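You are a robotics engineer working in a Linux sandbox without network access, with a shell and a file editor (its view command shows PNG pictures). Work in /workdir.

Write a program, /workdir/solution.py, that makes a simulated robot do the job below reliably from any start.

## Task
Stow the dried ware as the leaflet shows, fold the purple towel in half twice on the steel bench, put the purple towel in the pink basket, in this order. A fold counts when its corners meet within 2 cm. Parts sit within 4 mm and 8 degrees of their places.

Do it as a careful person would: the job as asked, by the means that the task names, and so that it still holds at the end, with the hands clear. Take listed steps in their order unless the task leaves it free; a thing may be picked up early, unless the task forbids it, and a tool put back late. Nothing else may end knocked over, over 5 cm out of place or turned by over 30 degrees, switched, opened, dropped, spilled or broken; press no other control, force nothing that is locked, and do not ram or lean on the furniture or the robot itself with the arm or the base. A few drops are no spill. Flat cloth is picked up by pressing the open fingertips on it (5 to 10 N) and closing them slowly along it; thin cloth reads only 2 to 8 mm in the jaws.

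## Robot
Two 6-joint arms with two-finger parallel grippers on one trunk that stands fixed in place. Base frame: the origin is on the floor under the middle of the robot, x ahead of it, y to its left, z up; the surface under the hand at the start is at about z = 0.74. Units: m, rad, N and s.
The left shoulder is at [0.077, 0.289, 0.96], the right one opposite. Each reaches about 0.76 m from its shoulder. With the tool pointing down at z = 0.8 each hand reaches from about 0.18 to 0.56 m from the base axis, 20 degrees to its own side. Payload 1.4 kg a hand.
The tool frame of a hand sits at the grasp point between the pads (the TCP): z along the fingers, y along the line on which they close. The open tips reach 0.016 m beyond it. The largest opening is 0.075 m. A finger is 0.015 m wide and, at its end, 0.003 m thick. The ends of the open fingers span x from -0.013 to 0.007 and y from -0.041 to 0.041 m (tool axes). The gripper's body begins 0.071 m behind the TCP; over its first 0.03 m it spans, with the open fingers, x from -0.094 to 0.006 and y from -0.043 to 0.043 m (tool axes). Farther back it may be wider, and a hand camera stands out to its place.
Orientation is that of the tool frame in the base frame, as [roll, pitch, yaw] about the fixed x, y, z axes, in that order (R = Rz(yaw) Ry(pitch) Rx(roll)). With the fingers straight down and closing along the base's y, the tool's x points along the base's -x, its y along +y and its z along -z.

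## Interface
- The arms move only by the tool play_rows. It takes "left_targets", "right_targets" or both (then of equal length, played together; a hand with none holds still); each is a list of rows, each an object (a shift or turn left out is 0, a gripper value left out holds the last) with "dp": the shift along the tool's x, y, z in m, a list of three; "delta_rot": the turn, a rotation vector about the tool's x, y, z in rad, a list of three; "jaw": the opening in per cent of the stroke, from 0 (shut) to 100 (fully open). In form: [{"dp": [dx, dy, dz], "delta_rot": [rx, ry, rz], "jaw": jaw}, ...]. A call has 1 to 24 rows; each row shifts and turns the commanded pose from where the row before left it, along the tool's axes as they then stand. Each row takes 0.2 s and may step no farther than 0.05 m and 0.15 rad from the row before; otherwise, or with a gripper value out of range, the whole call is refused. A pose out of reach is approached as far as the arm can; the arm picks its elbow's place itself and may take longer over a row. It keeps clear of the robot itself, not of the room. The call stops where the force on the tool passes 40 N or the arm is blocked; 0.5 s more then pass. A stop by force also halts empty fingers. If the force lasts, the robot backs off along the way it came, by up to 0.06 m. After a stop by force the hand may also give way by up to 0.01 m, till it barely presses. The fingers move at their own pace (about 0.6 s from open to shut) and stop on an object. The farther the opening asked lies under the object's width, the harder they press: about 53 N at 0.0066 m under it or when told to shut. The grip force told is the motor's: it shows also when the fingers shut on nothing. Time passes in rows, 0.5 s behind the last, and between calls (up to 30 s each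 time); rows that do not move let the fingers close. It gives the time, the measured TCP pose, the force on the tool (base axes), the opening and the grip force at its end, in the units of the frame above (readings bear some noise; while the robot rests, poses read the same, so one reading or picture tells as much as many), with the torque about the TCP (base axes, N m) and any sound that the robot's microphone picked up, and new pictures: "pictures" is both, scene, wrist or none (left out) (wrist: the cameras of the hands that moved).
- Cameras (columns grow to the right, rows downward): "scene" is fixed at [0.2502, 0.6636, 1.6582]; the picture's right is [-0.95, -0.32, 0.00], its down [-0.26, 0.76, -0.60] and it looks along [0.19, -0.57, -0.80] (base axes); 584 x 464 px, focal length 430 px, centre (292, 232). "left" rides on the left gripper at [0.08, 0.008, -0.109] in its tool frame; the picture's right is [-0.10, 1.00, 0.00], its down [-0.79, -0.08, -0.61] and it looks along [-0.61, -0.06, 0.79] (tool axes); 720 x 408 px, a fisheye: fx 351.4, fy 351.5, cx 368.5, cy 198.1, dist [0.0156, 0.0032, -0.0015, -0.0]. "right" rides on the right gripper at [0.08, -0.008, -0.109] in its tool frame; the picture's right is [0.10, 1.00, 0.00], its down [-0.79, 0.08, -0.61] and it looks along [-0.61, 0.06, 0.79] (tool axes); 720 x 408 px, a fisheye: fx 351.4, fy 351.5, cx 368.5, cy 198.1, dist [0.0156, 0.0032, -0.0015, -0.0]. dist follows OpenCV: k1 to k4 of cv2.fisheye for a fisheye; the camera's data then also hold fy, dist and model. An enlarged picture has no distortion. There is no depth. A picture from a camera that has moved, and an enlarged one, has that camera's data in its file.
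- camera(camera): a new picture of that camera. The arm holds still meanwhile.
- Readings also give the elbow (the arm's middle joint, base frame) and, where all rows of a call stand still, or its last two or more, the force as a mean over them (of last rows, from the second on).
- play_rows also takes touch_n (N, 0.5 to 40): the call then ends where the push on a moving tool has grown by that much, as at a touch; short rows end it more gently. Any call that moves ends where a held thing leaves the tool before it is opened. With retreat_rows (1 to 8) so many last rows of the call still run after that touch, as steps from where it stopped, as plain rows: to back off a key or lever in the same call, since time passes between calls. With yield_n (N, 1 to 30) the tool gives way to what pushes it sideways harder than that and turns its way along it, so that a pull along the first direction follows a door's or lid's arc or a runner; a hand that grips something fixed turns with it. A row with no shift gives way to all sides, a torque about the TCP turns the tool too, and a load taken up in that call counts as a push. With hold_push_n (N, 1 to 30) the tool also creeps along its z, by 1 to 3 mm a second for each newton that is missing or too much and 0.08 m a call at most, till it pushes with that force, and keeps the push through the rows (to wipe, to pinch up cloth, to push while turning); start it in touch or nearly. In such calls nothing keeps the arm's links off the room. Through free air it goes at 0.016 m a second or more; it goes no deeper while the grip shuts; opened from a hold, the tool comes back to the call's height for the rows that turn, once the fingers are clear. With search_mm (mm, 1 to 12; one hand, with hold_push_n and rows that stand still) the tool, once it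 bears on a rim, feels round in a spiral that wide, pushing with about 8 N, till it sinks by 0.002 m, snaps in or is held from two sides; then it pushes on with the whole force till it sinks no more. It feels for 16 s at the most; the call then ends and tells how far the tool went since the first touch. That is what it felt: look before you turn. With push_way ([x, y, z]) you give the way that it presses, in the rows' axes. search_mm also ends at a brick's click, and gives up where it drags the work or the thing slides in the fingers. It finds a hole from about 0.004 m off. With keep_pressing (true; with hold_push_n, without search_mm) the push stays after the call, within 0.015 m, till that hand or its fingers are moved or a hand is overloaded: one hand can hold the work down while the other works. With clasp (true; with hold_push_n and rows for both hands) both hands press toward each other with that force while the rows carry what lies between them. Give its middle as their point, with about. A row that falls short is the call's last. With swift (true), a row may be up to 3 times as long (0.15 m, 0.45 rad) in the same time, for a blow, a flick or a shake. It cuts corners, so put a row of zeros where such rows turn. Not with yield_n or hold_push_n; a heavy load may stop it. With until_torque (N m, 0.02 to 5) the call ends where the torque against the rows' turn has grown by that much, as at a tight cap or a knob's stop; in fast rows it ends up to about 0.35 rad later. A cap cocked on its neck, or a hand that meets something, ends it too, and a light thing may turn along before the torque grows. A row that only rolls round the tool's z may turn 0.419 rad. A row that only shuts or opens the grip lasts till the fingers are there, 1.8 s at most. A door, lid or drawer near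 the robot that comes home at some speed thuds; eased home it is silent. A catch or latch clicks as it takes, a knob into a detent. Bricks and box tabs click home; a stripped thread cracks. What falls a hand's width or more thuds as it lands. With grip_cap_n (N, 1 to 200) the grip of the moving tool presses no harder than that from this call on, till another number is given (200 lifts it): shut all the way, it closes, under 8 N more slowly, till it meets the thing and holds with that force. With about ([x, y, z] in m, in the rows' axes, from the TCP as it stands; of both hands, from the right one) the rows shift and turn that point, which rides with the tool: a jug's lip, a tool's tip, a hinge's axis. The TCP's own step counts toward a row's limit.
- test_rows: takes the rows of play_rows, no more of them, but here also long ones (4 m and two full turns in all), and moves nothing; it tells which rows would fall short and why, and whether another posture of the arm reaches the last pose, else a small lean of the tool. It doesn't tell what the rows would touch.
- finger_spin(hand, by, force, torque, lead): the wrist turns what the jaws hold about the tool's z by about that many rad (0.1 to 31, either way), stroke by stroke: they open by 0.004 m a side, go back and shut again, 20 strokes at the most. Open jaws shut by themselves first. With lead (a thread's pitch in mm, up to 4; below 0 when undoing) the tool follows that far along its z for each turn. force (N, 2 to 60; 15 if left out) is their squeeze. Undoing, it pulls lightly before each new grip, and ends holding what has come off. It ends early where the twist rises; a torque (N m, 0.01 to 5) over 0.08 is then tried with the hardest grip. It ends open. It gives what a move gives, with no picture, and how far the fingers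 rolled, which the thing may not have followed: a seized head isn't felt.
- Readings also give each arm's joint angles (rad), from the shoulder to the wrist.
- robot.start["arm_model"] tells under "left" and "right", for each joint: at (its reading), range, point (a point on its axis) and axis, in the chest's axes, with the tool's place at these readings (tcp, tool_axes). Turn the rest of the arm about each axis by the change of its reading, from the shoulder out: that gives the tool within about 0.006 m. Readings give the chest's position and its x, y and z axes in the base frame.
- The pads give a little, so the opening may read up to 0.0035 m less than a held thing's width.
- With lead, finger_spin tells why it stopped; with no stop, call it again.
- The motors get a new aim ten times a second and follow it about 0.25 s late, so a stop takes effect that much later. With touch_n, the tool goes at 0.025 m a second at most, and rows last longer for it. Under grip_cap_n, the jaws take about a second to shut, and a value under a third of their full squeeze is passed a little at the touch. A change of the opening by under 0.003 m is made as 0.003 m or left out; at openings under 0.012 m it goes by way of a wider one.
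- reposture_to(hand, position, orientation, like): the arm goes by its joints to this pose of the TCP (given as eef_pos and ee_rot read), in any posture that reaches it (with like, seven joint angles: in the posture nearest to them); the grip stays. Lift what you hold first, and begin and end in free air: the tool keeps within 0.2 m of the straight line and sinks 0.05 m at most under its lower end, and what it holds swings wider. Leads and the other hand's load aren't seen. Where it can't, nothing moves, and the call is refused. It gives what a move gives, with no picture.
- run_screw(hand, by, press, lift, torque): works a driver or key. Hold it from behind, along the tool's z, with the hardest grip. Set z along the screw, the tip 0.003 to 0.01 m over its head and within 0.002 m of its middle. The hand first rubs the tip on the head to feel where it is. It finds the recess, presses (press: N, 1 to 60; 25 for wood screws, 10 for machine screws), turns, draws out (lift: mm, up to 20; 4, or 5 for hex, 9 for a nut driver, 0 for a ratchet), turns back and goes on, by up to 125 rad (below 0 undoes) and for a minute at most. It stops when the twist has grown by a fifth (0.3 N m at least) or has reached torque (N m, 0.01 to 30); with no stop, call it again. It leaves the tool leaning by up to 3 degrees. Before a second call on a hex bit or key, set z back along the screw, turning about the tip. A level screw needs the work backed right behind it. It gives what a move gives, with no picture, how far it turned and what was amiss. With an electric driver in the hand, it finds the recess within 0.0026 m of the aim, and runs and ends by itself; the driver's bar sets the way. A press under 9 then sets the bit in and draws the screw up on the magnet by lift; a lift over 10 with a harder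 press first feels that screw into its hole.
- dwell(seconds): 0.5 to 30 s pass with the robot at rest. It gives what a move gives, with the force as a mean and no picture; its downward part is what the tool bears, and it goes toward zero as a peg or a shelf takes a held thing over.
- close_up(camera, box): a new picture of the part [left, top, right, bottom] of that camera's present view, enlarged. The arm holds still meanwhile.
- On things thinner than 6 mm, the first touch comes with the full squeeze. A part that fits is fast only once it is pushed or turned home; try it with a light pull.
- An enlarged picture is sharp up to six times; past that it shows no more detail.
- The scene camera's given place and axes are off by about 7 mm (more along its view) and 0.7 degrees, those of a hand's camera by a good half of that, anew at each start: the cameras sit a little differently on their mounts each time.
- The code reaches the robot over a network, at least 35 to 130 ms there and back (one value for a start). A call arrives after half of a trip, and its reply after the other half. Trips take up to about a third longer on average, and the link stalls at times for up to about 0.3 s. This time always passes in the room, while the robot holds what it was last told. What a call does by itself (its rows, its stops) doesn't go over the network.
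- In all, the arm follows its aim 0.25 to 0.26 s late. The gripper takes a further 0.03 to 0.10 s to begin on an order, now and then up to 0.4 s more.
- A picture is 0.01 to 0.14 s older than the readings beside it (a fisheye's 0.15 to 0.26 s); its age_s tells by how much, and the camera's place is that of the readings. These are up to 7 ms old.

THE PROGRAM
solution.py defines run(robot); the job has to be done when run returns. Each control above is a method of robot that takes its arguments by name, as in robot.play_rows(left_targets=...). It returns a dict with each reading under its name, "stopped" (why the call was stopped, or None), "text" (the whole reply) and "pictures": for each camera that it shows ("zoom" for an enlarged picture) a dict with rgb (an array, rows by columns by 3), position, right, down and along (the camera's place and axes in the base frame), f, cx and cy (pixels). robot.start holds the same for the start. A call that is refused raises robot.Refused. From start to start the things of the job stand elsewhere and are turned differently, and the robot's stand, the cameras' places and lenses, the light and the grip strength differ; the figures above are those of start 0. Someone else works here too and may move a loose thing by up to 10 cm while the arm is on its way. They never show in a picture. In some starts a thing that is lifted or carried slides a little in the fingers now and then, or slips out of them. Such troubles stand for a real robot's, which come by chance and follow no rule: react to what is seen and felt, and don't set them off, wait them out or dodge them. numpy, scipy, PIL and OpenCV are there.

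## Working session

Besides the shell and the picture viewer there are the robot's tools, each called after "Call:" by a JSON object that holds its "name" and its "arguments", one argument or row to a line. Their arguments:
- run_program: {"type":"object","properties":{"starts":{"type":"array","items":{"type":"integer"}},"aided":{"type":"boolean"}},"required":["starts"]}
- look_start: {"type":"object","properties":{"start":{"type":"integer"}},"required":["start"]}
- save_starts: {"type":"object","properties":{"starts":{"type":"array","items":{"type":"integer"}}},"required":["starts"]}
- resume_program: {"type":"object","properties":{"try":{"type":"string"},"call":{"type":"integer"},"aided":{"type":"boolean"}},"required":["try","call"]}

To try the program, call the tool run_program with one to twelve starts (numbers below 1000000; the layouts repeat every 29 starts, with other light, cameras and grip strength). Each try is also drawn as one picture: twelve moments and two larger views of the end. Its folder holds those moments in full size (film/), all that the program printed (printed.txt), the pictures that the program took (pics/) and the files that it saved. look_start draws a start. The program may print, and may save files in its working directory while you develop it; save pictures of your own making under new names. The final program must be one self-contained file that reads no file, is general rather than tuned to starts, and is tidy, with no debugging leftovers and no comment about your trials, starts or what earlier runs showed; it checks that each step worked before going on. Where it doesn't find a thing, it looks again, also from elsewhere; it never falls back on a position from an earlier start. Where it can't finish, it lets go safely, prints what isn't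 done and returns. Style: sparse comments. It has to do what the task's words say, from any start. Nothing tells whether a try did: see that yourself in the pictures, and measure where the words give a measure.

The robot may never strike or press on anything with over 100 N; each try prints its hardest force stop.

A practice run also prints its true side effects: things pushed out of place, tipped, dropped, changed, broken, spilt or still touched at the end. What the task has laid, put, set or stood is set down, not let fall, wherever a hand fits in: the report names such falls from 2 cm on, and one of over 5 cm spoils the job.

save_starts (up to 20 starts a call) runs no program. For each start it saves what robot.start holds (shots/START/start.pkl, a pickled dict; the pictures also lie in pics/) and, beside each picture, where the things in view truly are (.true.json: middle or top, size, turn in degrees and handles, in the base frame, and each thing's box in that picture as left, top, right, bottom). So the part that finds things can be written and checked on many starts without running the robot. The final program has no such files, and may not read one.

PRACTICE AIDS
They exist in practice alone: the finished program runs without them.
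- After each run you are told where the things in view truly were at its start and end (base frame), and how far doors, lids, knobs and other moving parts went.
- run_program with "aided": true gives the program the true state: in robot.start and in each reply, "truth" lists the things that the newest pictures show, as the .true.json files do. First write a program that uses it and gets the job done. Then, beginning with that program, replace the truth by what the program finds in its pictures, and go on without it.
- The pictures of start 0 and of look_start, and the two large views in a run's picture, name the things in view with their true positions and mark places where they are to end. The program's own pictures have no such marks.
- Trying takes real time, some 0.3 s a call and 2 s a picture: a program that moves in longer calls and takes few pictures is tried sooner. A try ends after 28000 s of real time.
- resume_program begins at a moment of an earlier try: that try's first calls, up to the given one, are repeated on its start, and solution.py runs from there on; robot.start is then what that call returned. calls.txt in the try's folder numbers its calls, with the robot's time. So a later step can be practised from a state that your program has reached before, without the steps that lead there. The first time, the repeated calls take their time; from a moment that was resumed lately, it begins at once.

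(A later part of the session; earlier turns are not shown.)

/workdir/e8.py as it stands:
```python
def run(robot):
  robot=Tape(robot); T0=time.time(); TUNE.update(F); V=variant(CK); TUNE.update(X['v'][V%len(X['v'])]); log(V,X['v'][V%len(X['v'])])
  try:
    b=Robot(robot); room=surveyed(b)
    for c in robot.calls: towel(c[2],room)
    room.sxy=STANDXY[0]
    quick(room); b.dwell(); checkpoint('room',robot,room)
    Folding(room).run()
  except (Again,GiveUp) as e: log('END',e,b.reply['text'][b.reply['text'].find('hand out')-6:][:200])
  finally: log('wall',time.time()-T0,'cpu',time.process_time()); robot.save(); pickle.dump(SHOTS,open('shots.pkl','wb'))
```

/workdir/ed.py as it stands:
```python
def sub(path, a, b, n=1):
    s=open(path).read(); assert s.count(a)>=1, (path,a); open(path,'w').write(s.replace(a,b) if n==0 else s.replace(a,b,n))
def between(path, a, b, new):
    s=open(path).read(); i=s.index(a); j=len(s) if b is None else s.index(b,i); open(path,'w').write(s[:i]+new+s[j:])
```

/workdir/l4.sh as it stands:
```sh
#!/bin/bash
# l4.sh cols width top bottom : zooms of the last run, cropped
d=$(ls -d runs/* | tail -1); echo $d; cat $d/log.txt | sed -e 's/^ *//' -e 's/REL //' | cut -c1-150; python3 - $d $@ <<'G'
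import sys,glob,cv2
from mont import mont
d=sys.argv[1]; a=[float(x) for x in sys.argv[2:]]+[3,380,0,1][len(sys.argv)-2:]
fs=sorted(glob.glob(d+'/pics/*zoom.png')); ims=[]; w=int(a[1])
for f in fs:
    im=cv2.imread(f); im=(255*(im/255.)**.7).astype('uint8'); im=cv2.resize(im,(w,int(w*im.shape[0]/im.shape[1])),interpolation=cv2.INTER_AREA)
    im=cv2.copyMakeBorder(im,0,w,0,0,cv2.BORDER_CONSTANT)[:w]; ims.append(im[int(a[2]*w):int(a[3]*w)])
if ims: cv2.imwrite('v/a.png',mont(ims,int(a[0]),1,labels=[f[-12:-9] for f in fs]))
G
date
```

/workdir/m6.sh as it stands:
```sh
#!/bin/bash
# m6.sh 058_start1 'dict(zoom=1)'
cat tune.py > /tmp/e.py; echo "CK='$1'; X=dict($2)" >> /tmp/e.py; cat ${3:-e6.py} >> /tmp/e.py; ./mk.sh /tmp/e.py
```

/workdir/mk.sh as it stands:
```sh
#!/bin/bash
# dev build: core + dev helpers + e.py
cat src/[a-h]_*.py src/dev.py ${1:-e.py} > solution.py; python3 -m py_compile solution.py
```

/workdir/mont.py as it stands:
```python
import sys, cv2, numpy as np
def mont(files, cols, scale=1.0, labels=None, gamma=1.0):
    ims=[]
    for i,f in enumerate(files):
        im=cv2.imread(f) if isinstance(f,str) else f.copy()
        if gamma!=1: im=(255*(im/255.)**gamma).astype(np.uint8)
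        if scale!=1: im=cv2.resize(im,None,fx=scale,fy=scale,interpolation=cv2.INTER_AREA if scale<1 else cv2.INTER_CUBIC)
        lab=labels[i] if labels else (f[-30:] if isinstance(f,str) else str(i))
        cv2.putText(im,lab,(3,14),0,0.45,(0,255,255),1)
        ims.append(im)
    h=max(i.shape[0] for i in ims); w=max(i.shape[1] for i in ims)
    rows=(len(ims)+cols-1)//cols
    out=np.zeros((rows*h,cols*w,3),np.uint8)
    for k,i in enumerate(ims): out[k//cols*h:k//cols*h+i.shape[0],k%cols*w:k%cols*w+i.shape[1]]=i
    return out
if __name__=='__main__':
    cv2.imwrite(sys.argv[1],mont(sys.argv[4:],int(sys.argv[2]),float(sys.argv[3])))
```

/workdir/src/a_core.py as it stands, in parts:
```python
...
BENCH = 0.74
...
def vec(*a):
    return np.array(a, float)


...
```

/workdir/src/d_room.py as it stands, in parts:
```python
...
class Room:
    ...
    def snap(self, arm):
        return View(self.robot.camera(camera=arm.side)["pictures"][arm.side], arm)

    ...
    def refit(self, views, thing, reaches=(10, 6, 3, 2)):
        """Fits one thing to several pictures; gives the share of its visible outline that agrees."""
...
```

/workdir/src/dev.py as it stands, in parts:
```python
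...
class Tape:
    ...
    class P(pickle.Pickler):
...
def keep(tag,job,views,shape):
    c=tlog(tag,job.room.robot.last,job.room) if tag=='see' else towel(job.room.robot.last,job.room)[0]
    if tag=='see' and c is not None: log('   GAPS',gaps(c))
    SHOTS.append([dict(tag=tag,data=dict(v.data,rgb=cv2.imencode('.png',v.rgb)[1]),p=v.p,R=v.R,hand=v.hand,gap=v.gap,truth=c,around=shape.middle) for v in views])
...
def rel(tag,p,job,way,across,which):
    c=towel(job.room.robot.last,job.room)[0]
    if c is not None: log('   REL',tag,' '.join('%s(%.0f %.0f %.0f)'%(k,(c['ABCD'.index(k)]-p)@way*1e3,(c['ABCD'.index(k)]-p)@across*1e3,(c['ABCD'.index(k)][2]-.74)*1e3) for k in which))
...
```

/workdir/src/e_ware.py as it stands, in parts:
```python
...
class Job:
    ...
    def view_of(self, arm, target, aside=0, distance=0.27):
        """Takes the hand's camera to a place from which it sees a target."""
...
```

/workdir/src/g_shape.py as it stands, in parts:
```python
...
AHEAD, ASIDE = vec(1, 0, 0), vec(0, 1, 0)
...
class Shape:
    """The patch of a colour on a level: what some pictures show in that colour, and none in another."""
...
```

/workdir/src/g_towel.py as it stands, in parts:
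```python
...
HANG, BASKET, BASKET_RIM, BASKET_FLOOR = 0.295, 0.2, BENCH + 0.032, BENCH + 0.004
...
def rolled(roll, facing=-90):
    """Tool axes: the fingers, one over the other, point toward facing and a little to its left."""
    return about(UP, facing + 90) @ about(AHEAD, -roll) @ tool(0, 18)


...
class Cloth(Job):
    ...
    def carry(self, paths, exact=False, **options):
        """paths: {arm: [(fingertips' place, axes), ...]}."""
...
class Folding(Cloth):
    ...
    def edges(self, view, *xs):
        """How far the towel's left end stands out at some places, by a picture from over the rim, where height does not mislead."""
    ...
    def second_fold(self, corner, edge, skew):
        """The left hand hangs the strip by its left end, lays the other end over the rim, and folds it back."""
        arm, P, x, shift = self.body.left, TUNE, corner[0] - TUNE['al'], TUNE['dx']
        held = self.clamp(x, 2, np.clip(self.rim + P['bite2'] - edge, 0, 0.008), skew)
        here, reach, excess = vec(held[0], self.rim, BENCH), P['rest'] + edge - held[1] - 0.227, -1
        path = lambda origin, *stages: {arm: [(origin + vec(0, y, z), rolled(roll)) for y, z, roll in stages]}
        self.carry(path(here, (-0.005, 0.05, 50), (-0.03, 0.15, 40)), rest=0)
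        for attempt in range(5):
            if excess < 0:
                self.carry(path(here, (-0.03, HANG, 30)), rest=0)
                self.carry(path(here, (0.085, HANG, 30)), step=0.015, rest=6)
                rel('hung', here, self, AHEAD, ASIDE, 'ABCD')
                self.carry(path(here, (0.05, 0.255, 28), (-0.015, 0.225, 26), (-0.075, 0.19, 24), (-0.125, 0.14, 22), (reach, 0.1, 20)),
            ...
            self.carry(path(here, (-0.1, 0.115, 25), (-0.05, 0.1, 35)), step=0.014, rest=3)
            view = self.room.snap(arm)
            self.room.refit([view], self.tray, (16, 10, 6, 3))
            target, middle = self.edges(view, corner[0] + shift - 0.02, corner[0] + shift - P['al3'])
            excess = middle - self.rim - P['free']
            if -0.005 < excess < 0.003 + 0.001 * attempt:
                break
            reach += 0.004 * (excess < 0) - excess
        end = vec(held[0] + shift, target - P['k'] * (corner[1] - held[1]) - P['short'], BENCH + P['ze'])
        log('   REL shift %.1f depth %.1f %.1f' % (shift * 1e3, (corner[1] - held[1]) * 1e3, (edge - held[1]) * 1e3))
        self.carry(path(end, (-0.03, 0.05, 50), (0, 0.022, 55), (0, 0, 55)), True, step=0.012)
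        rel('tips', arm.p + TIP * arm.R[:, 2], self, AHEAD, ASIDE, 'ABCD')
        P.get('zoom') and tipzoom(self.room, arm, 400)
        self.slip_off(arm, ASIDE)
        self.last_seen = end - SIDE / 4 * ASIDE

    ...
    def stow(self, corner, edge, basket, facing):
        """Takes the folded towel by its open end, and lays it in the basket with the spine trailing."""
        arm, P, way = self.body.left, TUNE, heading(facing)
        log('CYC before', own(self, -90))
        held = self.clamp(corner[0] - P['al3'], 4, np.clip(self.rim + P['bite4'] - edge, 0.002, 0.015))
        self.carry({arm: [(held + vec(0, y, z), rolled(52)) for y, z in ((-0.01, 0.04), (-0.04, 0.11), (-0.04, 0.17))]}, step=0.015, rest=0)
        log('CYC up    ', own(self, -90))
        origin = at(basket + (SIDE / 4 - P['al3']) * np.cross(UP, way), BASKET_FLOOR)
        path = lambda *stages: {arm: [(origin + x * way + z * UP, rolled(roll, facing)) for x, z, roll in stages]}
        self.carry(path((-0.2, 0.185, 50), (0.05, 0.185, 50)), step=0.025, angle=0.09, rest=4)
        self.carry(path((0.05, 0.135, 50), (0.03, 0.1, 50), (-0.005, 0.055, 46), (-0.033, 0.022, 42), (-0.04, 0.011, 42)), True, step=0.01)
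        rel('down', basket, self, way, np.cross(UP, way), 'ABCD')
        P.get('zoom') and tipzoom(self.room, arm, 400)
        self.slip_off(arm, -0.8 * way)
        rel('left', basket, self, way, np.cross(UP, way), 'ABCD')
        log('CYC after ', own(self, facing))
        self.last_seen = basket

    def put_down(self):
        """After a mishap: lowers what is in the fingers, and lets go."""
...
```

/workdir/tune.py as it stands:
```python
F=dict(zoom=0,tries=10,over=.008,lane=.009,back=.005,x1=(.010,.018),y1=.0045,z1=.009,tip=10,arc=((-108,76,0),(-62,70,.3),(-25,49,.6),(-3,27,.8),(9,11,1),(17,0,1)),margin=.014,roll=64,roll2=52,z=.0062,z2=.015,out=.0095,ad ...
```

Call:
{"name": "resume_program", "arguments": {
  "try": "078_start122",
  "call": 109,
  "aided": true
}}

```text
start 122: the program ran to its end; ended at 414 s after 98 calls; force stops 0; side effects: none; picture: runs/081_start122/film.png
truly, at the start (base frame, m): ware stand middle [0.645, -0.031, 0.881], turned -90.0 degrees; large nesting basin middle [0.472, -0.482, 0.773], turned -90.0 degrees; small nesting basin middle [0.315, -0.345, 0.77], turned -90.0 degrees; blue-rimmed rice bowl middle [0.4, 0.36, 0.771], turned -90.0 degrees; blue-rimmed rice bowl middle [0.289, 0.461, 0.771], turned -90.0 degrees; blue-rimmed rice bowl middle [0.289, 0.259, 0.771], turned -90.0 degrees; blue-rimmed rice bowl middle [0.511, 0.461, 0.771], turned -90.0 degrees; blue-rimmed rice bowl middle [0.511, 0.259, 0.771], turned -90.0 degrees; blue-rimmed rice bowl middle [0.29, -0.518, 0.771], turned -90.0 degrees; short ladle middle [0.648, -0.424, 0.753], turned -87.0 degrees; short ladle middle [0.706, -0.461, 0.753], turned 93.0 degrees; short ladle middle [0.76, -0.417, 0.753], turned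 -87.0 degrees; purple towel middle [0.362, -0.038, 0.755], its own corners [[0.415, -0.078, 0.741], [0.387, 0.018, 0.741], [0.278, 0.054, 0.742], [0.32, -0.194, 0.745]], 45% lying open; steel bench top [0.62, -0.23, 0.74], turned -90.0 degrees; ware basket top [0.689, 0.322, 0.744], turned -91.0 degrees; blue draining tray middle [0.4, 0.36, 0.745], turned -90.0 degrees
truly, at the end (base frame, m): ware stand middle [0.645, -0.03, 0.881], turned -90.0 degrees; large nesting basin middle [0.472, -0.482, 0.773], turned -90.0 degrees; small nesting basin middle [0.315, -0.345, 0.77], turned -90.0 degrees; blue-rimmed rice bowl middle [0.638, 0.093, 0.784], turned -93.0 degrees; blue-rimmed rice bowl middle [0.638, 0.092, 0.813], turned 153.0 degrees; blue-rimmed rice bowl middle [0.638, 0.092, 0.803], turned 42.0 degrees; blue-rimmed rice bowl middle [0.638, 0.093, 0.793], turned -116.0 degrees; blue-rimmed rice bowl middle [0.638, 0.093, 0.775], turned -48.0 degrees; blue-rimmed rice bowl middle [0.29, -0.518, 0.771], turned -90.0 degrees; short ladle middle [0.648, -0.424, 0.753], turned -87.0 degrees; short ladle middle [0.706, -0.461, 0.753], turned 93.0 degrees; short ladle middle [0.76, -0.417, 0.753], turned -87.0 degrees; purple towel middle [0.706, 0.336, 0.758], its own corners [[0.639, 0.373, 0.763], [0.638, 0.384, 0.763], [0.644, 0.391, 0.763], [0.641, 0.373, 0.758]], 24% lying open; steel bench top [0.62, -0.23, 0.74], turned -90.0 degrees; ware basket top [0.688, 0.322, 0.744], turned -91.0 degrees; pink basket middle [0.688, 0.322, 0.757], turned -91.0 degrees
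```

```bash
cd /workdir; ./l4.sh 4 330 0 1
```

```text
runs/081_start122
{'zoom': 1, 'folds': 1, 'tries': 4, 'ls': (0.36, 0.074)}
231.6 see 426 -62 2 | 421 214 15 | 427 206 24 | 422 -63 11 open 0.50 top 30 gap 0.0 0.0
GAPS AD(-4 -1 9) BC(6 -8 9)
box [0.3605 0.074  0.74  ] 90 276 143 fill 0.948
true A(426 -266 2) B(421 10 15) C(427 2 24) D(422 -267 11)
rim err -0.1 yaw 0/0.1 at -1
edge [ 9.3 10.4] [412. 370.]
before A(56 -266 2) B(51 10 15) C(57 2 24) D(52 -267 11)
rim err -0.2 yaw 0/0.1 at -1
in [0.2 4.5 6.6] [-0.1  0.8 -2.4]
rim err -5.2 yaw 0/0.1 at -1
under A(56 -266 2) B(51 10 15) C(57 2 24) D(52 -267 11)
shut A(56 -266 2) B(50 7 19) C(58 3 19) D(52 -267 11)
gap 3.0 [ 1.8 -4.9 16.9]
hung A(74 83 30) B(52 103 299) C(59 70 305) D(68 67 29)
268.8   carried 442 212 21 | 420 18 112 | 430 -5 110 | 442 208 15 open 0.40 top 113 gap 3.0 0.0
laid A(70 12 21) B(53 -180 111) C(63 -203 108) D(71 9 15)
true A(441 8 21) B(421 -32 101) C(433 -53 110) D(442 5 15)
rim err -1.2 yaw 0/-0.2 at -1
edge [6.  6.6] [430. 405.]
hung A(69 88 27) B(52 104 299) C(61 75 303) D(63 74 26)
286.1   carried 439 226 16 | 421 24 111 | 431 6 108 | 438 223 10 open 0.40 top 112 gap 3.0 0.0
laid A(67 27 16) B(54 -172 112) C(65 -191 108) D(66 24 11)
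true A(438 24 16) B(421 -32 103) C(432 -49 110) D(437 21 11)
rim err -1.9 yaw 0/-0.2 at -1
edge [20.2 21. ] [430. 405.]
293.9   carried 440 202 17 | 420 18 114 | 431 -6 112 | 439 201 13 open 0.38 top 114 gap 3.0 0.0
laid A(69 3 17) B(52 -179 111) C(62 -204 109) D(68 2 13)
true A(440 -4 17) B(421 -36 102) C(432 -56 110) D(439 -5 13)
rim err 2.0 yaw 0/-1.1 at -1
edge [-6.  -6.3] [430. 405.]
hung A(71 89 27) B(54 105 299) C(63 76 303) D(66 73 26)
311.1   carried 438 240 9 | 423 37 112 | 432 20 108 | 438 236 5 open 0.40 top 112 gap 3.0 0.0
laid A(67 41 9) B(54 -158 111) C(64 -177 107) D(67 37 5)
true A(438 38 9) B(423 -34 103) C(433 -49 109) D(438 34 5)
rim err -1.5 yaw 0/0.0 at -1
edge [33.8 34.8] [430. 405.]
318.8   carried 440 204 18 | 422 16 113 | 432 -5 111 | 440 203 14 open 0.38 top 114 gap 3.0 0.0
laid A(69 5 18) B(53 -180 110) C(63 -204 108) D(69 4 14)
true A(440 -4 18) B(422 -37 102) C(433 -57 109) D(440 -5 14)
rim err 3.9 yaw 0/-1.1 at -1
edge [-6. -5.] [430. 405.]
shift 18.0 depth 14.1 15.2
326.5   carried 439 203 18 | 443 204 21 | 451 197 20 | 439 202 14 open 0.27 top 35 gap 3.0 0.0
tips A(45 12 18) B(49 12 21) C(57 6 20) D(45 10 14)
338.3 see 438 200 17 | 445 200 20 | 453 193 19 | 438 199 14 open 0.27 top 34 gap 0.0 0.0
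GAPS AB(7 0 3) AC(15 -7 2) AD(0 -1 -3) BC(8 -7 -1) BD(-7 -1 -6) CD(-15 6 -5)
box [0.3758 0.1347 0.74  ] 178 156 126 fill 0.908
true A(438 -1 17) B(445 -1 20) C(453 -8 19) D(438 -2 14)
rim err 0.4 yaw 0/-0.1 at -1
edge [-0.1  0.9] [436. 411.]
slide [0.3759 0.1363 0.743 ] [0.3759 0.1559 0.743 ] -0.0 0.0 left -120 0
355.6   pressed 438 200 17 | 445 200 20 | 454 192 22 | 438 199 14 open 0.27 top 34 gap 75.1 0.0
slid [ 3.  -4.4]
slid [ 1.2 -2.3]
365.5 see 437 216 19 | 445 216 23 | 452 208 28 | 437 214 13 open 0.27 top 44 gap 0.0 0.0
GAPS AB(8 0 4) AC(15 -8 9) AD(0 -2 -6) BC(7 -8 5) BD(-8 -2 -10) CD(-15 6 -15)
box [0.3765 0.15   0.74  ] 176 155 123 fill 0.898
true A(438 14 19) B(446 14 23) C(453 6 28) D(438 12 13)
rim err 0.8 yaw 0/-0.2 at -1
edge [15.7 16.9] [437. 412.]
basket [0.6771 0.3175 0.74  ] 178.58361053448937 [0.2181 0.2073] 0.9974905897114178
CYC before B(8 0 4) C(15 -8 9) D(0 -2 -6) top 44 MAX 22
before A(25 14 19) B(33 14 23) C(40 6 28) D(25 12 13)
rim err 0.7 yaw 0/-0.1 at -1
in [-0.5  3.9  5.4] [ 1.9  2.  -0.3]
rim err -1.9 yaw 0/-0.1 at -4
under A(26 14 17) B(34 13 21) C(40 5 30) D(25 11 12)
shut A(27 6 25) B(35 4 28) C(41 -2 28) D(26 6 18)
gap 6.3 [ 1.8 -4.3 19.2]
CYC up     B(8 -1 3) C(14 -11 7) D(-1 1 -6) top 202 MAX 23
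407.6   carried 644 371 32 | 647 379 36 | 650 387 32 | 642 369 26 open 0.23 top 43 gap 6.3 0.0
down A(-45 51 30) B(-43 60 34) C(-40 67 30) D(-47 50 24)
left A(-59 50 23) B(-60 61 23) C(-54 68 23) D(-57 50 18)
CYC after  B(11 1 0) C(18 -5 0) D(0 -2 -5) top 36 MAX 19
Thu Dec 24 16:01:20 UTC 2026
```

```bash
cd /workdir; python3 - <<'G'
from ed import *
f='src/g_towel.py'
between(f,"        here, reach, excess = vec(held[0]","        end = vec(held[0] + shift",'''        here, reach = vec(held[0], self.rim, BENCH), P['rest'] + edge - held[1] - 0.227
        path = lambda origin, *stages: {arm: [(origin + vec(0, y, z), rolled(roll)) for y, z, roll in stages]}
        self.carry(path(here, (-0.005, 0.05, 50), (-0.03, 0.15, 40)), rest=0)
        for _ in range(4):
            self.carry(path(here, (-0.03, HANG, 30)), rest=0)
            self.carry(path(here, (0.085, HANG, 30)), step=0.015, rest=6)
            rel('hung', here, self, AHEAD, ASIDE, 'ABCD')
            self.carry(path(here, (0.05, 0.255, 28), (-0.015, 0.225, 26), (-0.075, 0.19, 24), (-0.125, 0.14, 22), (reach, 0.1, 20)),
                       True, step=0.015)
            rel('laid', here, self, AHEAD, ASIDE, 'ABCD')
            self.carry(path(here, (-0.1, 0.115, 25), (-0.05, 0.1, 35)), step=0.014, rest=3)
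            view = self.room.snap(arm)
            self.room.refit([view], self.tray, (16, 10, 6, 3))
            target, middle = self.edges(view, corner[0] + shift - 0.025, corner[0] + shift - P['al3'])
            if 0.003 < middle - self.rim < 0.03:
                break
            reach += 0.8 * (self.rim + P['free'] - middle)
''')
sub(f,"        self.last_seen = basket\n","        self.last_seen = basket\n        v = self.view_of(arm, basket, 0, 0.3); keep('final', self, [v], Shape([v], basket, z=BENCH + 0.012))\n")
sub('tune.py','dx=.018,','dx=.011,'); sub('tune.py','rest=.019','rest=.022'); sub('tune.py','free=.012','free=.014')
G
./m6.sh b82 "v=[dict(tries=9)]" e8.py
```

```text
(no output)
```

Call:
{"name": "run_program", "arguments": {
  "starts": [116,117,118,119,120,121,122,124,125,127],
  "aided": true
}}

```text
start 116: the program ran to its end; ended at 335 s after 165 calls; force stops 0; side effects: none; picture: runs/082_start116/film.png
truly, at the start (base frame, m): ware stand middle [0.595, -0.13, 0.881], turned -90.0 degrees; large nesting basin middle [0.422, -0.582, 0.773], turned -90.0 degrees; small nesting basin middle [0.265, -0.445, 0.77], turned -90.0 degrees; blue-rimmed rice bowl middle [0.35, 0.26, 0.771], turned -90.0 degrees; blue-rimmed rice bowl middle [0.239, 0.361, 0.771], turned -90.0 degrees; blue-rimmed rice bowl middle [0.239, 0.159, 0.771], turned -90.0 degrees; blue-rimmed rice bowl middle [0.461, 0.361, 0.771], turned -90.0 degrees; blue-rimmed rice bowl middle [0.461, 0.159, 0.771], turned -90.0 degrees; blue-rimmed rice bowl middle [0.24, -0.618, 0.771], turned -90.0 degrees; short ladle middle [0.579, -0.52, 0.753], turned -90.0 degrees; short ladle middle [0.635, -0.56, 0.753], turned 90.0 degrees; short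 ladle middle [0.691, -0.519, 0.753], turned -90.0 degrees; purple towel middle [0.312, -0.137, 0.755], its own corners [[0.365, -0.177, 0.741], [0.337, -0.082, 0.741], [0.228, -0.046, 0.742], [0.27, -0.294, 0.745]], 45% lying open; steel bench top [0.57, -0.33, 0.74], turned -90.0 degrees; ware basket top [0.621, 0.234, 0.744], turned -90.0 degrees; blue draining tray middle [0.35, -0.52, 0.745], turned -90.0 degrees
truly, at the end (base frame, m): ware stand middle [0.595, -0.13, 0.881], turned -90.0 degrees; large nesting basin middle [0.422, -0.582, 0.773], turned -90.0 degrees; small nesting basin middle [0.265, -0.445, 0.77], turned -90.0 degrees; blue-rimmed rice bowl middle [0.592, -0.004, 0.784], turned 180.0 degrees; blue-rimmed rice bowl middle [0.592, -0.004, 0.812], turned 135.0 degrees; blue-rimmed rice bowl middle [0.592, -0.004, 0.803], turned 45.0 degrees; blue-rimmed rice bowl middle [0.592, -0.004, 0.793], turned -135.0 degrees; blue-rimmed rice bowl middle [0.592, -0.004, 0.775], turned -45.0 degrees; blue-rimmed rice bowl middle [0.24, -0.618, 0.771], turned -90.0 degrees; short ladle middle [0.579, -0.52, 0.753], turned -90.0 degrees; short ladle middle [0.635, -0.56, 0.753], turned 90.0 degrees; short ladle middle [0.691, -0.519, 0.753], turned -90.0 degrees; purple towel middle [0.643, 0.248, 0.758], its own corners [[0.574, 0.289, 0.749], [0.576, 0.299, 0.748], [0.577, 0.303, 0.754], [0.585, 0.29, 0.745]], 23% lying open; steel bench top [0.57, -0.33, 0.74], turned -90.0 degrees; ware basket top [0.621, 0.234, 0.744], turned -90.0 degrees; pink basket middle [0.621, 0.234, 0.757], turned -90.0 degrees

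start 117: the program ran to its end; ended at 369 s after 193 calls; force stops 0; side effects: none; picture: runs/082_start117/film.png
truly, at the start (base frame, m): ware stand middle [0.645, -0.08, 0.881], turned -90.0 degrees; large nesting basin middle [0.472, -0.532, 0.773], turned -90.0 degrees; small nesting basin middle [0.315, -0.395, 0.77], turned -90.0 degrees; blue-rimmed rice bowl middle [0.4, 0.31, 0.771], turned -90.0 degrees; blue-rimmed rice bowl middle [0.289, 0.411, 0.771], turned -90.0 degrees; blue-rimmed rice bowl middle [0.289, 0.209, 0.771], turned -90.0 degrees; blue-rimmed rice bowl middle [0.511, 0.411, 0.771], turned -90.0 degrees; blue-rimmed rice bowl middle [0.511, 0.209, 0.771], turned -90.0 degrees; blue-rimmed rice bowl middle [0.29, -0.568, 0.771], turned -90.0 degrees; short ladle middle [0.629, -0.469, 0.753], turned -90.0 degrees; short ladle middle [0.685, -0.51, 0.753], turned 90.0 degrees; short ladle middle [0.741, -0.469, 0.753], turned -90.0 degrees; purple towel middle [0.362, -0.087, 0.755], its own corners [[0.415, -0.127, 0.741], [0.387, -0.031, 0.741], [0.278, 0.004, 0.742], [0.32, -0.244, 0.745]], 45% lying open; steel bench top [0.62, -0.28, 0.74], turned -90.0 degrees; ware basket top [0.685, 0.273, 0.744], turned -93.0 degrees; blue draining tray middle [0.4, -0.47, 0.745], turned -90.0 degrees
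truly, at the end (base frame, m): ware stand middle [0.645, -0.08, 0.881], turned -90.0 degrees; large nesting basin middle [0.472, -0.532, 0.773], turned -90.0 degrees; small nesting basin middle [0.315, -0.395, 0.77], turned -90.0 degrees; blue-rimmed rice bowl middle [0.642, 0.044, 0.784], turned 157.0 degrees; blue-rimmed rice bowl middle [0.641, 0.044, 0.812], turned 157.0 degrees; blue-rimmed rice bowl middle [0.641, 0.044, 0.803], turned 45.0 degrees; blue-rimmed rice bowl middle [0.641, 0.044, 0.793], turned -135.0 degrees; blue-rimmed rice bowl middle [0.642, 0.044, 0.775], turned -45.0 degrees; blue-rimmed rice bowl middle [0.29, -0.568, 0.771], turned -90.0 degrees; short ladle middle [0.629, -0.469, 0.753], turned -90.0 degrees; short ladle middle [0.685, -0.51, 0.753], turned 90.0 degrees; short ladle middle [0.741, -0.469, 0.753], turned -90.0 degrees; purple towel middle [0.707, 0.28, 0.755], its own corners [[0.635, 0.33, 0.749], [0.641, 0.338, 0.751], [0.646, 0.344, 0.756], [0.638, 0.326, 0.745]], 25% lying open; steel bench top [0.62, -0.28, 0.74], turned -90.0 degrees; ware basket top [0.685, 0.273, 0.744], turned -93.0 degrees; pink basket middle [0.685, 0.273, 0.757], turned -93.0 degrees

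start 118: the program ran to its end; ended at 316 s after 159 calls; force stops 0; side effects: none; picture: runs/082_start118/film.png
truly, at the start (base frame, m): ware stand middle [0.595, -0.081, 0.881], turned -90.0 degrees; large nesting basin middle [0.422, -0.532, 0.773], turned -90.0 degrees; small nesting basin middle [0.265, -0.395, 0.77], turned -90.0 degrees; blue-rimmed rice bowl middle [0.35, 0.31, 0.771], turned -90.0 degrees; blue-rimmed rice bowl middle [0.239, 0.411, 0.771], turned -90.0 degrees; blue-rimmed rice bowl middle [0.239, 0.209, 0.771], turned -90.0 degrees; blue-rimmed rice bowl middle [0.461, 0.411, 0.771], turned -90.0 degrees; blue-rimmed rice bowl middle [0.461, 0.209, 0.771], turned -90.0 degrees; blue-rimmed rice bowl middle [0.24, -0.568, 0.771], turned -90.0 degrees; short ladle middle [0.593, -0.461, 0.753], turned -91.0 degrees; short ladle middle [0.648, -0.502, 0.753], turned 89.0 degrees; short ladle middle [0.705, -0.463, 0.753], turned -91.0 degrees; purple towel middle [0.312, -0.088, 0.755], its own corners [[0.365, -0.128, 0.741], [0.337, -0.032, 0.741], [0.228, 0.004, 0.742], [0.27, -0.244, 0.745]], 45% lying open; steel bench top [0.57, -0.28, 0.74], turned -90.0 degrees; ware basket top [0.621, 0.284, 0.744], turned -90.0 degrees; blue draining tray middle [0.35, -0.47, 0.745], turned -90.0 degrees
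truly, at the end (base frame, m): ware stand middle [0.595, -0.08, 0.881], turned -90.0 degrees; large nesting basin middle [0.422, -0.532, 0.773], turned -90.0 degrees; small nesting basin middle [0.265, -0.395, 0.77], turned -90.0 degrees; blue-rimmed rice bowl middle [0.59, 0.044, 0.784], turned -180.0 degrees; blue-rimmed rice bowl middle [0.59, 0.044, 0.812], turned 157.0 degrees; blue-rimmed rice bowl middle [0.59, 0.045, 0.803], turned 22.0 degrees; blue-rimmed rice bowl middle [0.59, 0.045, 0.793], turned -135.0 degrees; blue-rimmed rice bowl middle [0.59, 0.044, 0.775], turned -45.0 degrees; blue-rimmed rice bowl middle [0.24, -0.568, 0.771], turned -90.0 degrees; short ladle middle [0.593, -0.461, 0.753], turned -91.0 degrees; short ladle middle [0.648, -0.502, 0.753], turned 89.0 degrees; short ladle middle [0.705, -0.463, 0.753], turned -91.0 degrees; purple towel middle [0.64, 0.299, 0.759], its own corners [[0.573, 0.333, 0.753], [0.57, 0.342, 0.749], [0.574, 0.35, 0.754], [0.581, 0.332, 0.75]], 22% lying open; steel bench top [0.57, -0.28, 0.74], turned -90.0 degrees; ware basket top [0.62, 0.284, 0.744], turned -90.0 degrees; pink basket middle [0.62, 0.284, 0.757], turned -90.0 degrees

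start 119: the program ran to its end; ended at 372 s after 176 calls; force stops 0; side effects: none; picture: runs/082_start119/film.png
truly, at the start (base frame, m): ware stand middle [0.645, -0.08, 0.881], turned -90.0 degrees; large nesting basin middle [0.472, -0.532, 0.773], turned -90.0 degrees; small nesting basin middle [0.315, -0.395, 0.77], turned -90.0 degrees; blue-rimmed rice bowl middle [0.4, 0.31, 0.771], turned -90.0 degrees; blue-rimmed rice bowl middle [0.289, 0.411, 0.771], turned -90.0 degrees; blue-rimmed rice bowl middle [0.289, 0.209, 0.771], turned -90.0 degrees; blue-rimmed rice bowl middle [0.511, 0.411, 0.771], turned -90.0 degrees; blue-rimmed rice bowl middle [0.511, 0.209, 0.771], turned -90.0 degrees; blue-rimmed rice bowl middle [0.29, -0.568, 0.771], turned -90.0 degrees; short ladle middle [0.634, -0.463, 0.753], turned -91.0 degrees; short ladle middle [0.689, -0.505, 0.753], turned 89.0 degrees; short ladle middle [0.746, -0.465, 0.753], turned -91.0 degrees; purple towel middle [0.362, -0.087, 0.755], its own corners [[0.415, -0.127, 0.741], [0.387, -0.031, 0.741], [0.278, 0.004, 0.742], [0.32, -0.244, 0.745]], 45% lying open; steel bench top [0.62, -0.28, 0.74], turned -90.0 degrees; ware basket top [0.671, 0.284, 0.744], turned -90.0 degrees; blue draining tray middle [0.4, -0.47, 0.745], turned -90.0 degrees
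truly, at the end (base frame, m): ware stand middle [0.645, -0.08, 0.881], turned -90.0 degrees; large nesting basin middle [0.472, -0.532, 0.773], turned -90.0 degrees; small nesting basin middle [0.315, -0.395, 0.77], turned -90.0 degrees; blue-rimmed rice bowl middle [0.64, 0.041, 0.784], turned -112.0 degrees; blue-rimmed rice bowl middle [0.64, 0.041, 0.812], turned 158.0 degrees; blue-rimmed rice bowl middle [0.64, 0.041, 0.803], turned 23.0 degrees; blue-rimmed rice bowl middle [0.64, 0.041, 0.793], turned -134.0 degrees; blue-rimmed rice bowl middle [0.64, 0.041, 0.775], turned -22.0 degrees; blue-rimmed rice bowl middle [0.29, -0.568, 0.771], turned -90.0 degrees; short ladle middle [0.634, -0.463, 0.753], turned -91.0 degrees; short ladle middle [0.689, -0.505, 0.753], turned 89.0 degrees; short ladle middle [0.746, -0.465, 0.753], turned -91.0 degrees; purple towel middle [0.684, 0.3, 0.755], its own corners [[0.61, 0.334, 0.752], [0.618, 0.35, 0.746], [0.619, 0.352, 0.753], [0.618, 0.336, 0.747]], 25% lying open; steel bench top [0.62, -0.28, 0.74], turned -90.0 degrees; ware basket top [0.67, 0.284, 0.744], turned -90.0 degrees; pink basket middle [0.67, 0.284, 0.757], turned -90.0 degrees

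start 120: the program ran to its end; ended at 414 s after 209 calls; force stops 0; side effects: none; picture: runs/082_start120/film.png
truly, at the start (base frame, m): ware stand middle [0.595, -0.181, 0.881], turned -90.0 degrees; large nesting basin middle [0.422, -0.632, 0.773], turned -90.0 degrees; small nesting basin middle [0.265, -0.495, 0.77], turned -90.0 degrees; blue-rimmed rice bowl middle [0.35, 0.21, 0.771], turned -90.0 degrees; blue-rimmed rice bowl middle [0.239, 0.311, 0.771], turned -90.0 degrees; blue-rimmed rice bowl middle [0.239, 0.109, 0.771], turned -90.0 degrees; blue-rimmed rice bowl middle [0.461, 0.311, 0.771], turned -90.0 degrees; blue-rimmed rice bowl middle [0.461, 0.109, 0.771], turned -90.0 degrees; blue-rimmed rice bowl middle [0.24, -0.668, 0.771], turned -90.0 degrees; short ladle middle [0.579, -0.57, 0.753], turned -90.0 degrees; short ladle middle [0.635, -0.61, 0.753], turned 90.0 degrees; short ladle middle [0.691, -0.57, 0.753], turned -90.0 degrees; purple towel middle [0.312, -0.188, 0.755], its own corners [[0.365, -0.228, 0.741], [0.337, -0.132, 0.741], [0.228, -0.096, 0.742], [0.27, -0.344, 0.745]], 45% lying open; steel bench top [0.57, -0.38, 0.74], turned -90.0 degrees; ware basket top [0.642, 0.174, 0.744], turned -92.0 degrees; blue draining tray middle [0.35, 0.21, 0.745], turned -90.0 degrees
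truly, at the end (base frame, m): ware stand middle [0.595, -0.181, 0.881], turned -90.0 degrees; large nesting basin middle [0.422, -0.632, 0.773], turned -90.0 degrees; small nesting basin middle [0.265, -0.495, 0.77], turned -90.0 degrees; blue-rimmed rice bowl middle [0.588, -0.057, 0.784], turned 156.0 degrees; blue-rimmed rice bowl middle [0.588, -0.057, 0.812], turned 132.0 degrees; blue-rimmed rice bowl middle [0.588, -0.057, 0.803], turned 43.0 degrees; blue-rimmed rice bowl middle [0.588, -0.057, 0.793], turned -159.0 degrees; blue-rimmed rice bowl middle [0.588, -0.057, 0.775], turned -24.0 degrees; blue-rimmed rice bowl middle [0.24, -0.668, 0.771], turned -90.0 degrees; short ladle middle [0.579, -0.57, 0.753], turned -90.0 degrees; short ladle middle [0.635, -0.61, 0.753], turned 90.0 degrees; short ladle middle [0.691, -0.57, 0.753], turned -90.0 degrees; purple towel middle [0.659, 0.187, 0.756], its own corners [[0.593, 0.232, 0.753], [0.586, 0.238, 0.757], [0.588, 0.24, 0.763], [0.6, 0.231, 0.751]], 25% lying open; steel bench top [0.57, -0.38, 0.74], turned -90.0 degrees; ware basket top [0.638, 0.175, 0.744], turned -92.0 degrees; pink basket middle [0.638, 0.175, 0.757], turned -92.0 degrees

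start 121: the program ran to its end; ended at 316 s after 156 calls; force stops 0; side effects: none; picture: runs/082_start121/film.png
truly, at the start (base frame, m): ware stand middle [0.595, -0.18, 0.881], turned -90.0 degrees; large nesting basin middle [0.422, -0.632, 0.773], turned -90.0 degrees; small nesting basin middle [0.265, -0.495, 0.77], turned -90.0 degrees; blue-rimmed rice bowl middle [0.35, 0.21, 0.771], turned -90.0 degrees; blue-rimmed rice bowl middle [0.239, 0.311, 0.771], turned -90.0 degrees; blue-rimmed rice bowl middle [0.239, 0.109, 0.771], turned -90.0 degrees; blue-rimmed rice bowl middle [0.461, 0.311, 0.771], turned -90.0 degrees; blue-rimmed rice bowl middle [0.461, 0.109, 0.771], turned -90.0 degrees; blue-rimmed rice bowl middle [0.24, -0.668, 0.771], turned -90.0 degrees; short ladle middle [0.579, -0.57, 0.753], turned -90.0 degrees; short ladle middle [0.635, -0.61, 0.753], turned 90.0 degrees; short ladle middle [0.691, -0.569, 0.753], turned -90.0 degrees; purple towel middle [0.312, -0.187, 0.755], its own corners [[0.365, -0.227, 0.741], [0.337, -0.132, 0.741], [0.228, -0.096, 0.742], [0.27, -0.344, 0.745]], 45% lying open; steel bench top [0.57, -0.38, 0.74], turned -90.0 degrees; ware basket top [0.624, 0.165, 0.744], turned -90.0 degrees; blue draining tray middle [0.35, -0.57, 0.745], turned -90.0 degrees
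truly, at the end (base frame, m): ware stand middle [0.595, -0.18, 0.881], turned -90.0 degrees; large nesting basin middle [0.422, -0.632, 0.773], turned -90.0 degrees; small nesting basin middle [0.265, -0.495, 0.77], turned -90.0 degrees; blue-rimmed rice bowl middle [0.591, -0.054, 0.784], turned 158.0 degrees; blue-rimmed rice bowl middle [0.591, -0.054, 0.812], turned 136.0 degrees; blue-rimmed rice bowl middle [0.591, -0.054, 0.803], turned 46.0 degrees; blue-rimmed rice bowl middle [0.591, -0.054, 0.793], turned -157.0 degrees; blue-rimmed rice bowl middle [0.591, -0.054, 0.775], turned -22.0 degrees; blue-rimmed rice bowl middle [0.24, -0.668, 0.771], turned -90.0 degrees; short ladle middle [0.579, -0.57, 0.753], turned -90.0 degrees; short ladle middle [0.635, -0.61, 0.753], turned 90.0 degrees; short ladle middle [0.691, -0.569, 0.753], turned -90.0 degrees; purple towel middle [0.639, 0.171, 0.755], its own corners [[0.564, 0.219, 0.748], [0.574, 0.226, 0.752], [0.575, 0.224, 0.755], [0.579, 0.224, 0.745]], 24% lying open; steel bench top [0.57, -0.38, 0.74], turned -90.0 degrees; ware basket top [0.624, 0.165, 0.744], turned -90.0 degrees; pink basket middle [0.624, 0.165, 0.757], turned -90.0 degrees

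start 122: the program ran to its end; ended at 295 s after 142 calls; force stops 0; side effects: none; picture: runs/082_start122/film.png
truly, at the start (base frame, m): ware stand middle [0.645, -0.031, 0.881], turned -90.0 degrees; large nesting basin middle [0.472, -0.482, 0.773], turned -90.0 degrees; small nesting basin middle [0.315, -0.345, 0.77], turned -90.0 degrees; blue-rimmed rice bowl middle [0.4, 0.36, 0.771], turned -90.0 degrees; blue-rimmed rice bowl middle [0.289, 0.461, 0.771], turned -90.0 degrees; blue-rimmed rice bowl middle [0.289, 0.259, 0.771], turned -90.0 degrees; blue-rimmed rice bowl middle [0.511, 0.461, 0.771], turned -90.0 degrees; blue-rimmed rice bowl middle [0.511, 0.259, 0.771], turned -90.0 degrees; blue-rimmed rice bowl middle [0.29, -0.518, 0.771], turned -90.0 degrees; short ladle middle [0.648, -0.424, 0.753], turned -87.0 degrees; short ladle middle [0.706, -0.461, 0.753], turned 93.0 degrees; short ladle middle [0.76, -0.417, 0.753], turned -87.0 degrees; purple towel middle [0.362, -0.038, 0.755], its own corners [[0.415, -0.078, 0.741], [0.387, 0.018, 0.741], [0.278, 0.054, 0.742], [0.32, -0.194, 0.745]], 45% lying open; steel bench top [0.62, -0.23, 0.74], turned -90.0 degrees; ware basket top [0.689, 0.322, 0.744], turned -91.0 degrees; blue draining tray middle [0.4, 0.36, 0.745], turned -90.0 degrees
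truly, at the end (base frame, m): ware stand middle [0.645, -0.03, 0.881], turned -90.0 degrees; large nesting basin middle [0.472, -0.482, 0.773], turned -90.0 degrees; small nesting basin middle [0.315, -0.345, 0.77], turned -90.0 degrees; blue-rimmed rice bowl middle [0.64, 0.092, 0.784], turned -91.0 degrees; blue-rimmed rice bowl middle [0.64, 0.092, 0.812], turned 155.0 degrees; blue-rimmed rice bowl middle [0.64, 0.092, 0.803], turned 43.0 degrees; blue-rimmed rice bowl middle [0.64, 0.092, 0.793], turned -114.0 degrees; blue-rimmed rice bowl middle [0.64, 0.092, 0.775], turned -46.0 degrees; blue-rimmed rice bowl middle [0.29, -0.518, 0.771], turned -90.0 degrees; short ladle middle [0.648, -0.424, 0.753], turned -87.0 degrees; short ladle middle [0.706, -0.461, 0.753], turned 93.0 degrees; short ladle middle [0.76, -0.417, 0.753], turned -87.0 degrees; purple towel middle [0.701, 0.332, 0.756], its own corners [[0.628, 0.366, 0.751], [0.634, 0.381, 0.746], [0.635, 0.384, 0.75], [0.637, 0.366, 0.747]], 25% lying open; steel bench top [0.62, -0.23, 0.74], turned -90.0 degrees; ware basket top [0.688, 0.322, 0.744], turned -91.0 degrees; pink basket middle [0.688, 0.322, 0.757], turned -91.0 degrees

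start 124: the program ran to its end; ended at 364 s after 179 calls; force stops 0; side effects: none; picture: runs/082_start124/film.png
truly, at the start (base frame, m): ware stand middle [0.595, -0.08, 0.881], turned -90.0 degrees; large nesting basin middle [0.422, -0.532, 0.773], turned -90.0 degrees; small nesting basin middle [0.265, -0.395, 0.77], turned -90.0 degrees; blue-rimmed rice bowl middle [0.35, 0.31, 0.771], turned -90.0 degrees; blue-rimmed rice bowl middle [0.239, 0.411, 0.771], turned -90.0 degrees; blue-rimmed rice bowl middle [0.239, 0.209, 0.771], turned -90.0 degrees; blue-rimmed rice bowl middle [0.461, 0.411, 0.771], turned -90.0 degrees; blue-rimmed rice bowl middle [0.461, 0.209, 0.771], turned -90.0 degrees; blue-rimmed rice bowl middle [0.24, -0.568, 0.771], turned -90.0 degrees; short ladle middle [0.579, -0.47, 0.753], turned -90.0 degrees; short ladle middle [0.635, -0.51, 0.753], turned 90.0 degrees; short ladle middle [0.691, -0.469, 0.753], turned -90.0 degrees; purple towel middle [0.312, -0.087, 0.755], its own corners [[0.365, -0.127, 0.741], [0.337, -0.032, 0.741], [0.228, 0.004, 0.742], [0.27, -0.244, 0.745]], 45% lying open; steel bench top [0.57, -0.28, 0.74], turned -90.0 degrees; ware basket top [0.621, 0.284, 0.744], turned -90.0 degrees; blue draining tray middle [0.35, -0.47, 0.745], turned -90.0 degrees
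truly, at the end (base frame, m): ware stand middle [0.595, -0.08, 0.881], turned -90.0 degrees; large nesting basin middle [0.422, -0.532, 0.773], turned -90.0 degrees; small nesting basin middle [0.265, -0.395, 0.77], turned -90.0 degrees; blue-rimmed rice bowl middle [0.592, 0.045, 0.784], turned -179.0 degrees; blue-rimmed rice bowl middle [0.592, 0.045, 0.812], turned 136.0 degrees; blue-rimmed rice bowl middle [0.592, 0.045, 0.803], turned 46.0 degrees; blue-rimmed rice bowl middle [0.592, 0.045, 0.793], turned -111.0 degrees; blue-rimmed rice bowl middle [0.592, 0.045, 0.775], turned -44.0 degrees; blue-rimmed rice bowl middle [0.24, -0.568, 0.771], turned -90.0 degrees; short ladle middle [0.579, -0.47, 0.753], turned -90.0 degrees; short ladle middle [0.635, -0.51, 0.753], turned 90.0 degrees; short ladle middle [0.691, -0.469, 0.753], turned -90.0 degrees; purple towel middle [0.632, 0.298, 0.755], its own corners [[0.559, 0.34, 0.751], [0.561, 0.343, 0.751], [0.568, 0.351, 0.755], [0.563, 0.346, 0.745]], 25% lying open; steel bench top [0.57, -0.28, 0.74], turned -90.0 degrees; ware basket top [0.621, 0.284, 0.744], turned -90.0 degrees; pink basket middle [0.621, 0.284, 0.757], turned -90.0 degrees

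start 125: the program ran to its end; ended at 350 s after 166 calls; force stops 0; side effects: none; picture: runs/082_start125/film.png
truly, at the start (base frame, m): ware stand middle [0.645, -0.131, 0.881], turned -90.0 degrees; large nesting basin middle [0.472, -0.582, 0.773], turned -90.0 degrees; small nesting basin middle [0.315, -0.445, 0.77], turned -90.0 degrees; blue-rimmed rice bowl middle [0.4, 0.26, 0.771], turned -90.0 degrees; blue-rimmed rice bowl middle [0.289, 0.361, 0.771], turned -90.0 degrees; blue-rimmed rice bowl middle [0.289, 0.159, 0.771], turned -90.0 degrees; blue-rimmed rice bowl middle [0.511, 0.361, 0.771], turned -90.0 degrees; blue-rimmed rice bowl middle [0.511, 0.159, 0.771], turned -90.0 degrees; blue-rimmed rice bowl middle [0.29, -0.618, 0.771], turned -90.0 degrees; short ladle middle [0.629, -0.52, 0.753], turned -90.0 degrees; short ladle middle [0.685, -0.56, 0.753], turned 90.0 degrees; short ladle middle [0.741, -0.52, 0.753], turned -90.0 degrees; purple towel middle [0.362, -0.138, 0.755], its own corners [[0.415, -0.178, 0.741], [0.387, -0.082, 0.741], [0.278, -0.046, 0.742], [0.32, -0.294, 0.745]], 45% lying open; steel bench top [0.62, -0.33, 0.74], turned -90.0 degrees; ware basket top [0.671, 0.234, 0.744], turned -90.0 degrees; blue draining tray middle [0.4, -0.52, 0.745], turned -90.0 degrees
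truly, at the end (base frame, m): ware stand middle [0.645, -0.13, 0.881], turned -90.0 degrees; large nesting basin middle [0.472, -0.582, 0.773], turned -90.0 degrees; small nesting basin middle [0.315, -0.445, 0.77], turned -90.0 degrees; blue-rimmed rice bowl middle [0.639, -0.009, 0.784], turned -112.0 degrees; blue-rimmed rice bowl middle [0.639, -0.009, 0.803], turned 158.0 degrees; blue-rimmed rice bowl middle [0.297, 0.135, 0.771], turned -85.0 degrees; blue-rimmed rice bowl middle [0.639, -0.009, 0.794], turned -112.0 degrees; blue-rimmed rice bowl middle [0.639, -0.009, 0.775], turned -22.0 degrees; blue-rimmed rice bowl middle [0.29, -0.618, 0.771], turned -90.0 degrees; short ladle middle [0.629, -0.52, 0.753], turned -90.0 degrees; short ladle middle [0.685, -0.56, 0.753], turned 90.0 degrees; short ladle middle [0.741, -0.52, 0.753], turned -90.0 degrees; purple towel middle [0.683, 0.24, 0.755], its own corners [[0.611, 0.302, 0.75], [0.612, 0.28, 0.763], [0.611, 0.282, 0.771], [0.623, 0.305, 0.745]], 27% lying open; steel bench top [0.62, -0.33, 0.74], turned -90.0 degrees; ware basket top [0.67, 0.234, 0.744], turned -90.0 degrees; pink basket middle [0.67, 0.234, 0.757], turned -90.0 degrees

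start 127: the program ran to its end; ended at 393 s after 195 calls; force stops 0; side effects: none; picture: runs/082_start127/film.png
truly, at the start (base frame, m): ware stand middle [0.645, -0.131, 0.881], turned -90.0 degrees; large nesting basin middle [0.472, -0.582, 0.773], turned -90.0 degrees; small nesting basin middle [0.315, -0.445, 0.77], turned -90.0 degrees; blue-rimmed rice bowl middle [0.4, 0.26, 0.771], turned -90.0 degrees; blue-rimmed rice bowl middle [0.289, 0.361, 0.771], turned -90.0 degrees; blue-rimmed rice bowl middle [0.289, 0.159, 0.771], turned -90.0 degrees; blue-rimmed rice bowl middle [0.511, 0.361, 0.771], turned -90.0 degrees; blue-rimmed rice bowl middle [0.511, 0.159, 0.771], turned -90.0 degrees; blue-rimmed rice bowl middle [0.29, -0.618, 0.771], turned -90.0 degrees; short ladle middle [0.629, -0.52, 0.753], turned -90.0 degrees; short ladle middle [0.685, -0.56, 0.753], turned 90.0 degrees; short ladle middle [0.741, -0.52, 0.753], turned -90.0 degrees; purple towel middle [0.362, -0.138, 0.755], its own corners [[0.415, -0.178, 0.741], [0.387, -0.082, 0.741], [0.278, -0.046, 0.742], [0.32, -0.294, 0.745]], 45% lying open; steel bench top [0.62, -0.33, 0.74], turned -90.0 degrees; ware basket top [0.674, 0.225, 0.744], turned -89.0 degrees; blue draining tray middle [0.4, 0.26, 0.745], turned -90.0 degrees
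truly, at the end (base frame, m): ware stand middle [0.645, -0.13, 0.881], turned -90.0 degrees; large nesting basin middle [0.472, -0.582, 0.773], turned -90.0 degrees; small nesting basin middle [0.315, -0.445, 0.77], turned -90.0 degrees; blue-rimmed rice bowl middle [0.638, -0.004, 0.784], turned -113.0 degrees; blue-rimmed rice bowl middle [0.638, -0.004, 0.812], turned 156.0 degrees; blue-rimmed rice bowl middle [0.638, -0.004, 0.803], turned 44.0 degrees; blue-rimmed rice bowl middle [0.638, -0.004, 0.793], turned -159.0 degrees; blue-rimmed rice bowl middle [0.638, -0.004, 0.775], turned -24.0 degrees; blue-rimmed rice bowl middle [0.29, -0.618, 0.771], turned -90.0 degrees; short ladle middle [0.629, -0.52, 0.753], turned -90.0 degrees; short ladle middle [0.685, -0.56, 0.753], turned 90.0 degrees; short ladle middle [0.741, -0.52, 0.753], turned -90.0 degrees; purple towel middle [0.697, 0.241, 0.758], its own corners [[0.626, 0.272, 0.751], [0.626, 0.283, 0.749], [0.63, 0.29, 0.751], [0.633, 0.275, 0.745]], 23% lying open; steel bench top [0.62, -0.33, 0.74], turned -90.0 degrees; ware basket top [0.673, 0.225, 0.744], turned -89.0 degrees; pink basket middle [0.673, 0.225, 0.757], turned -89.0 degrees
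```

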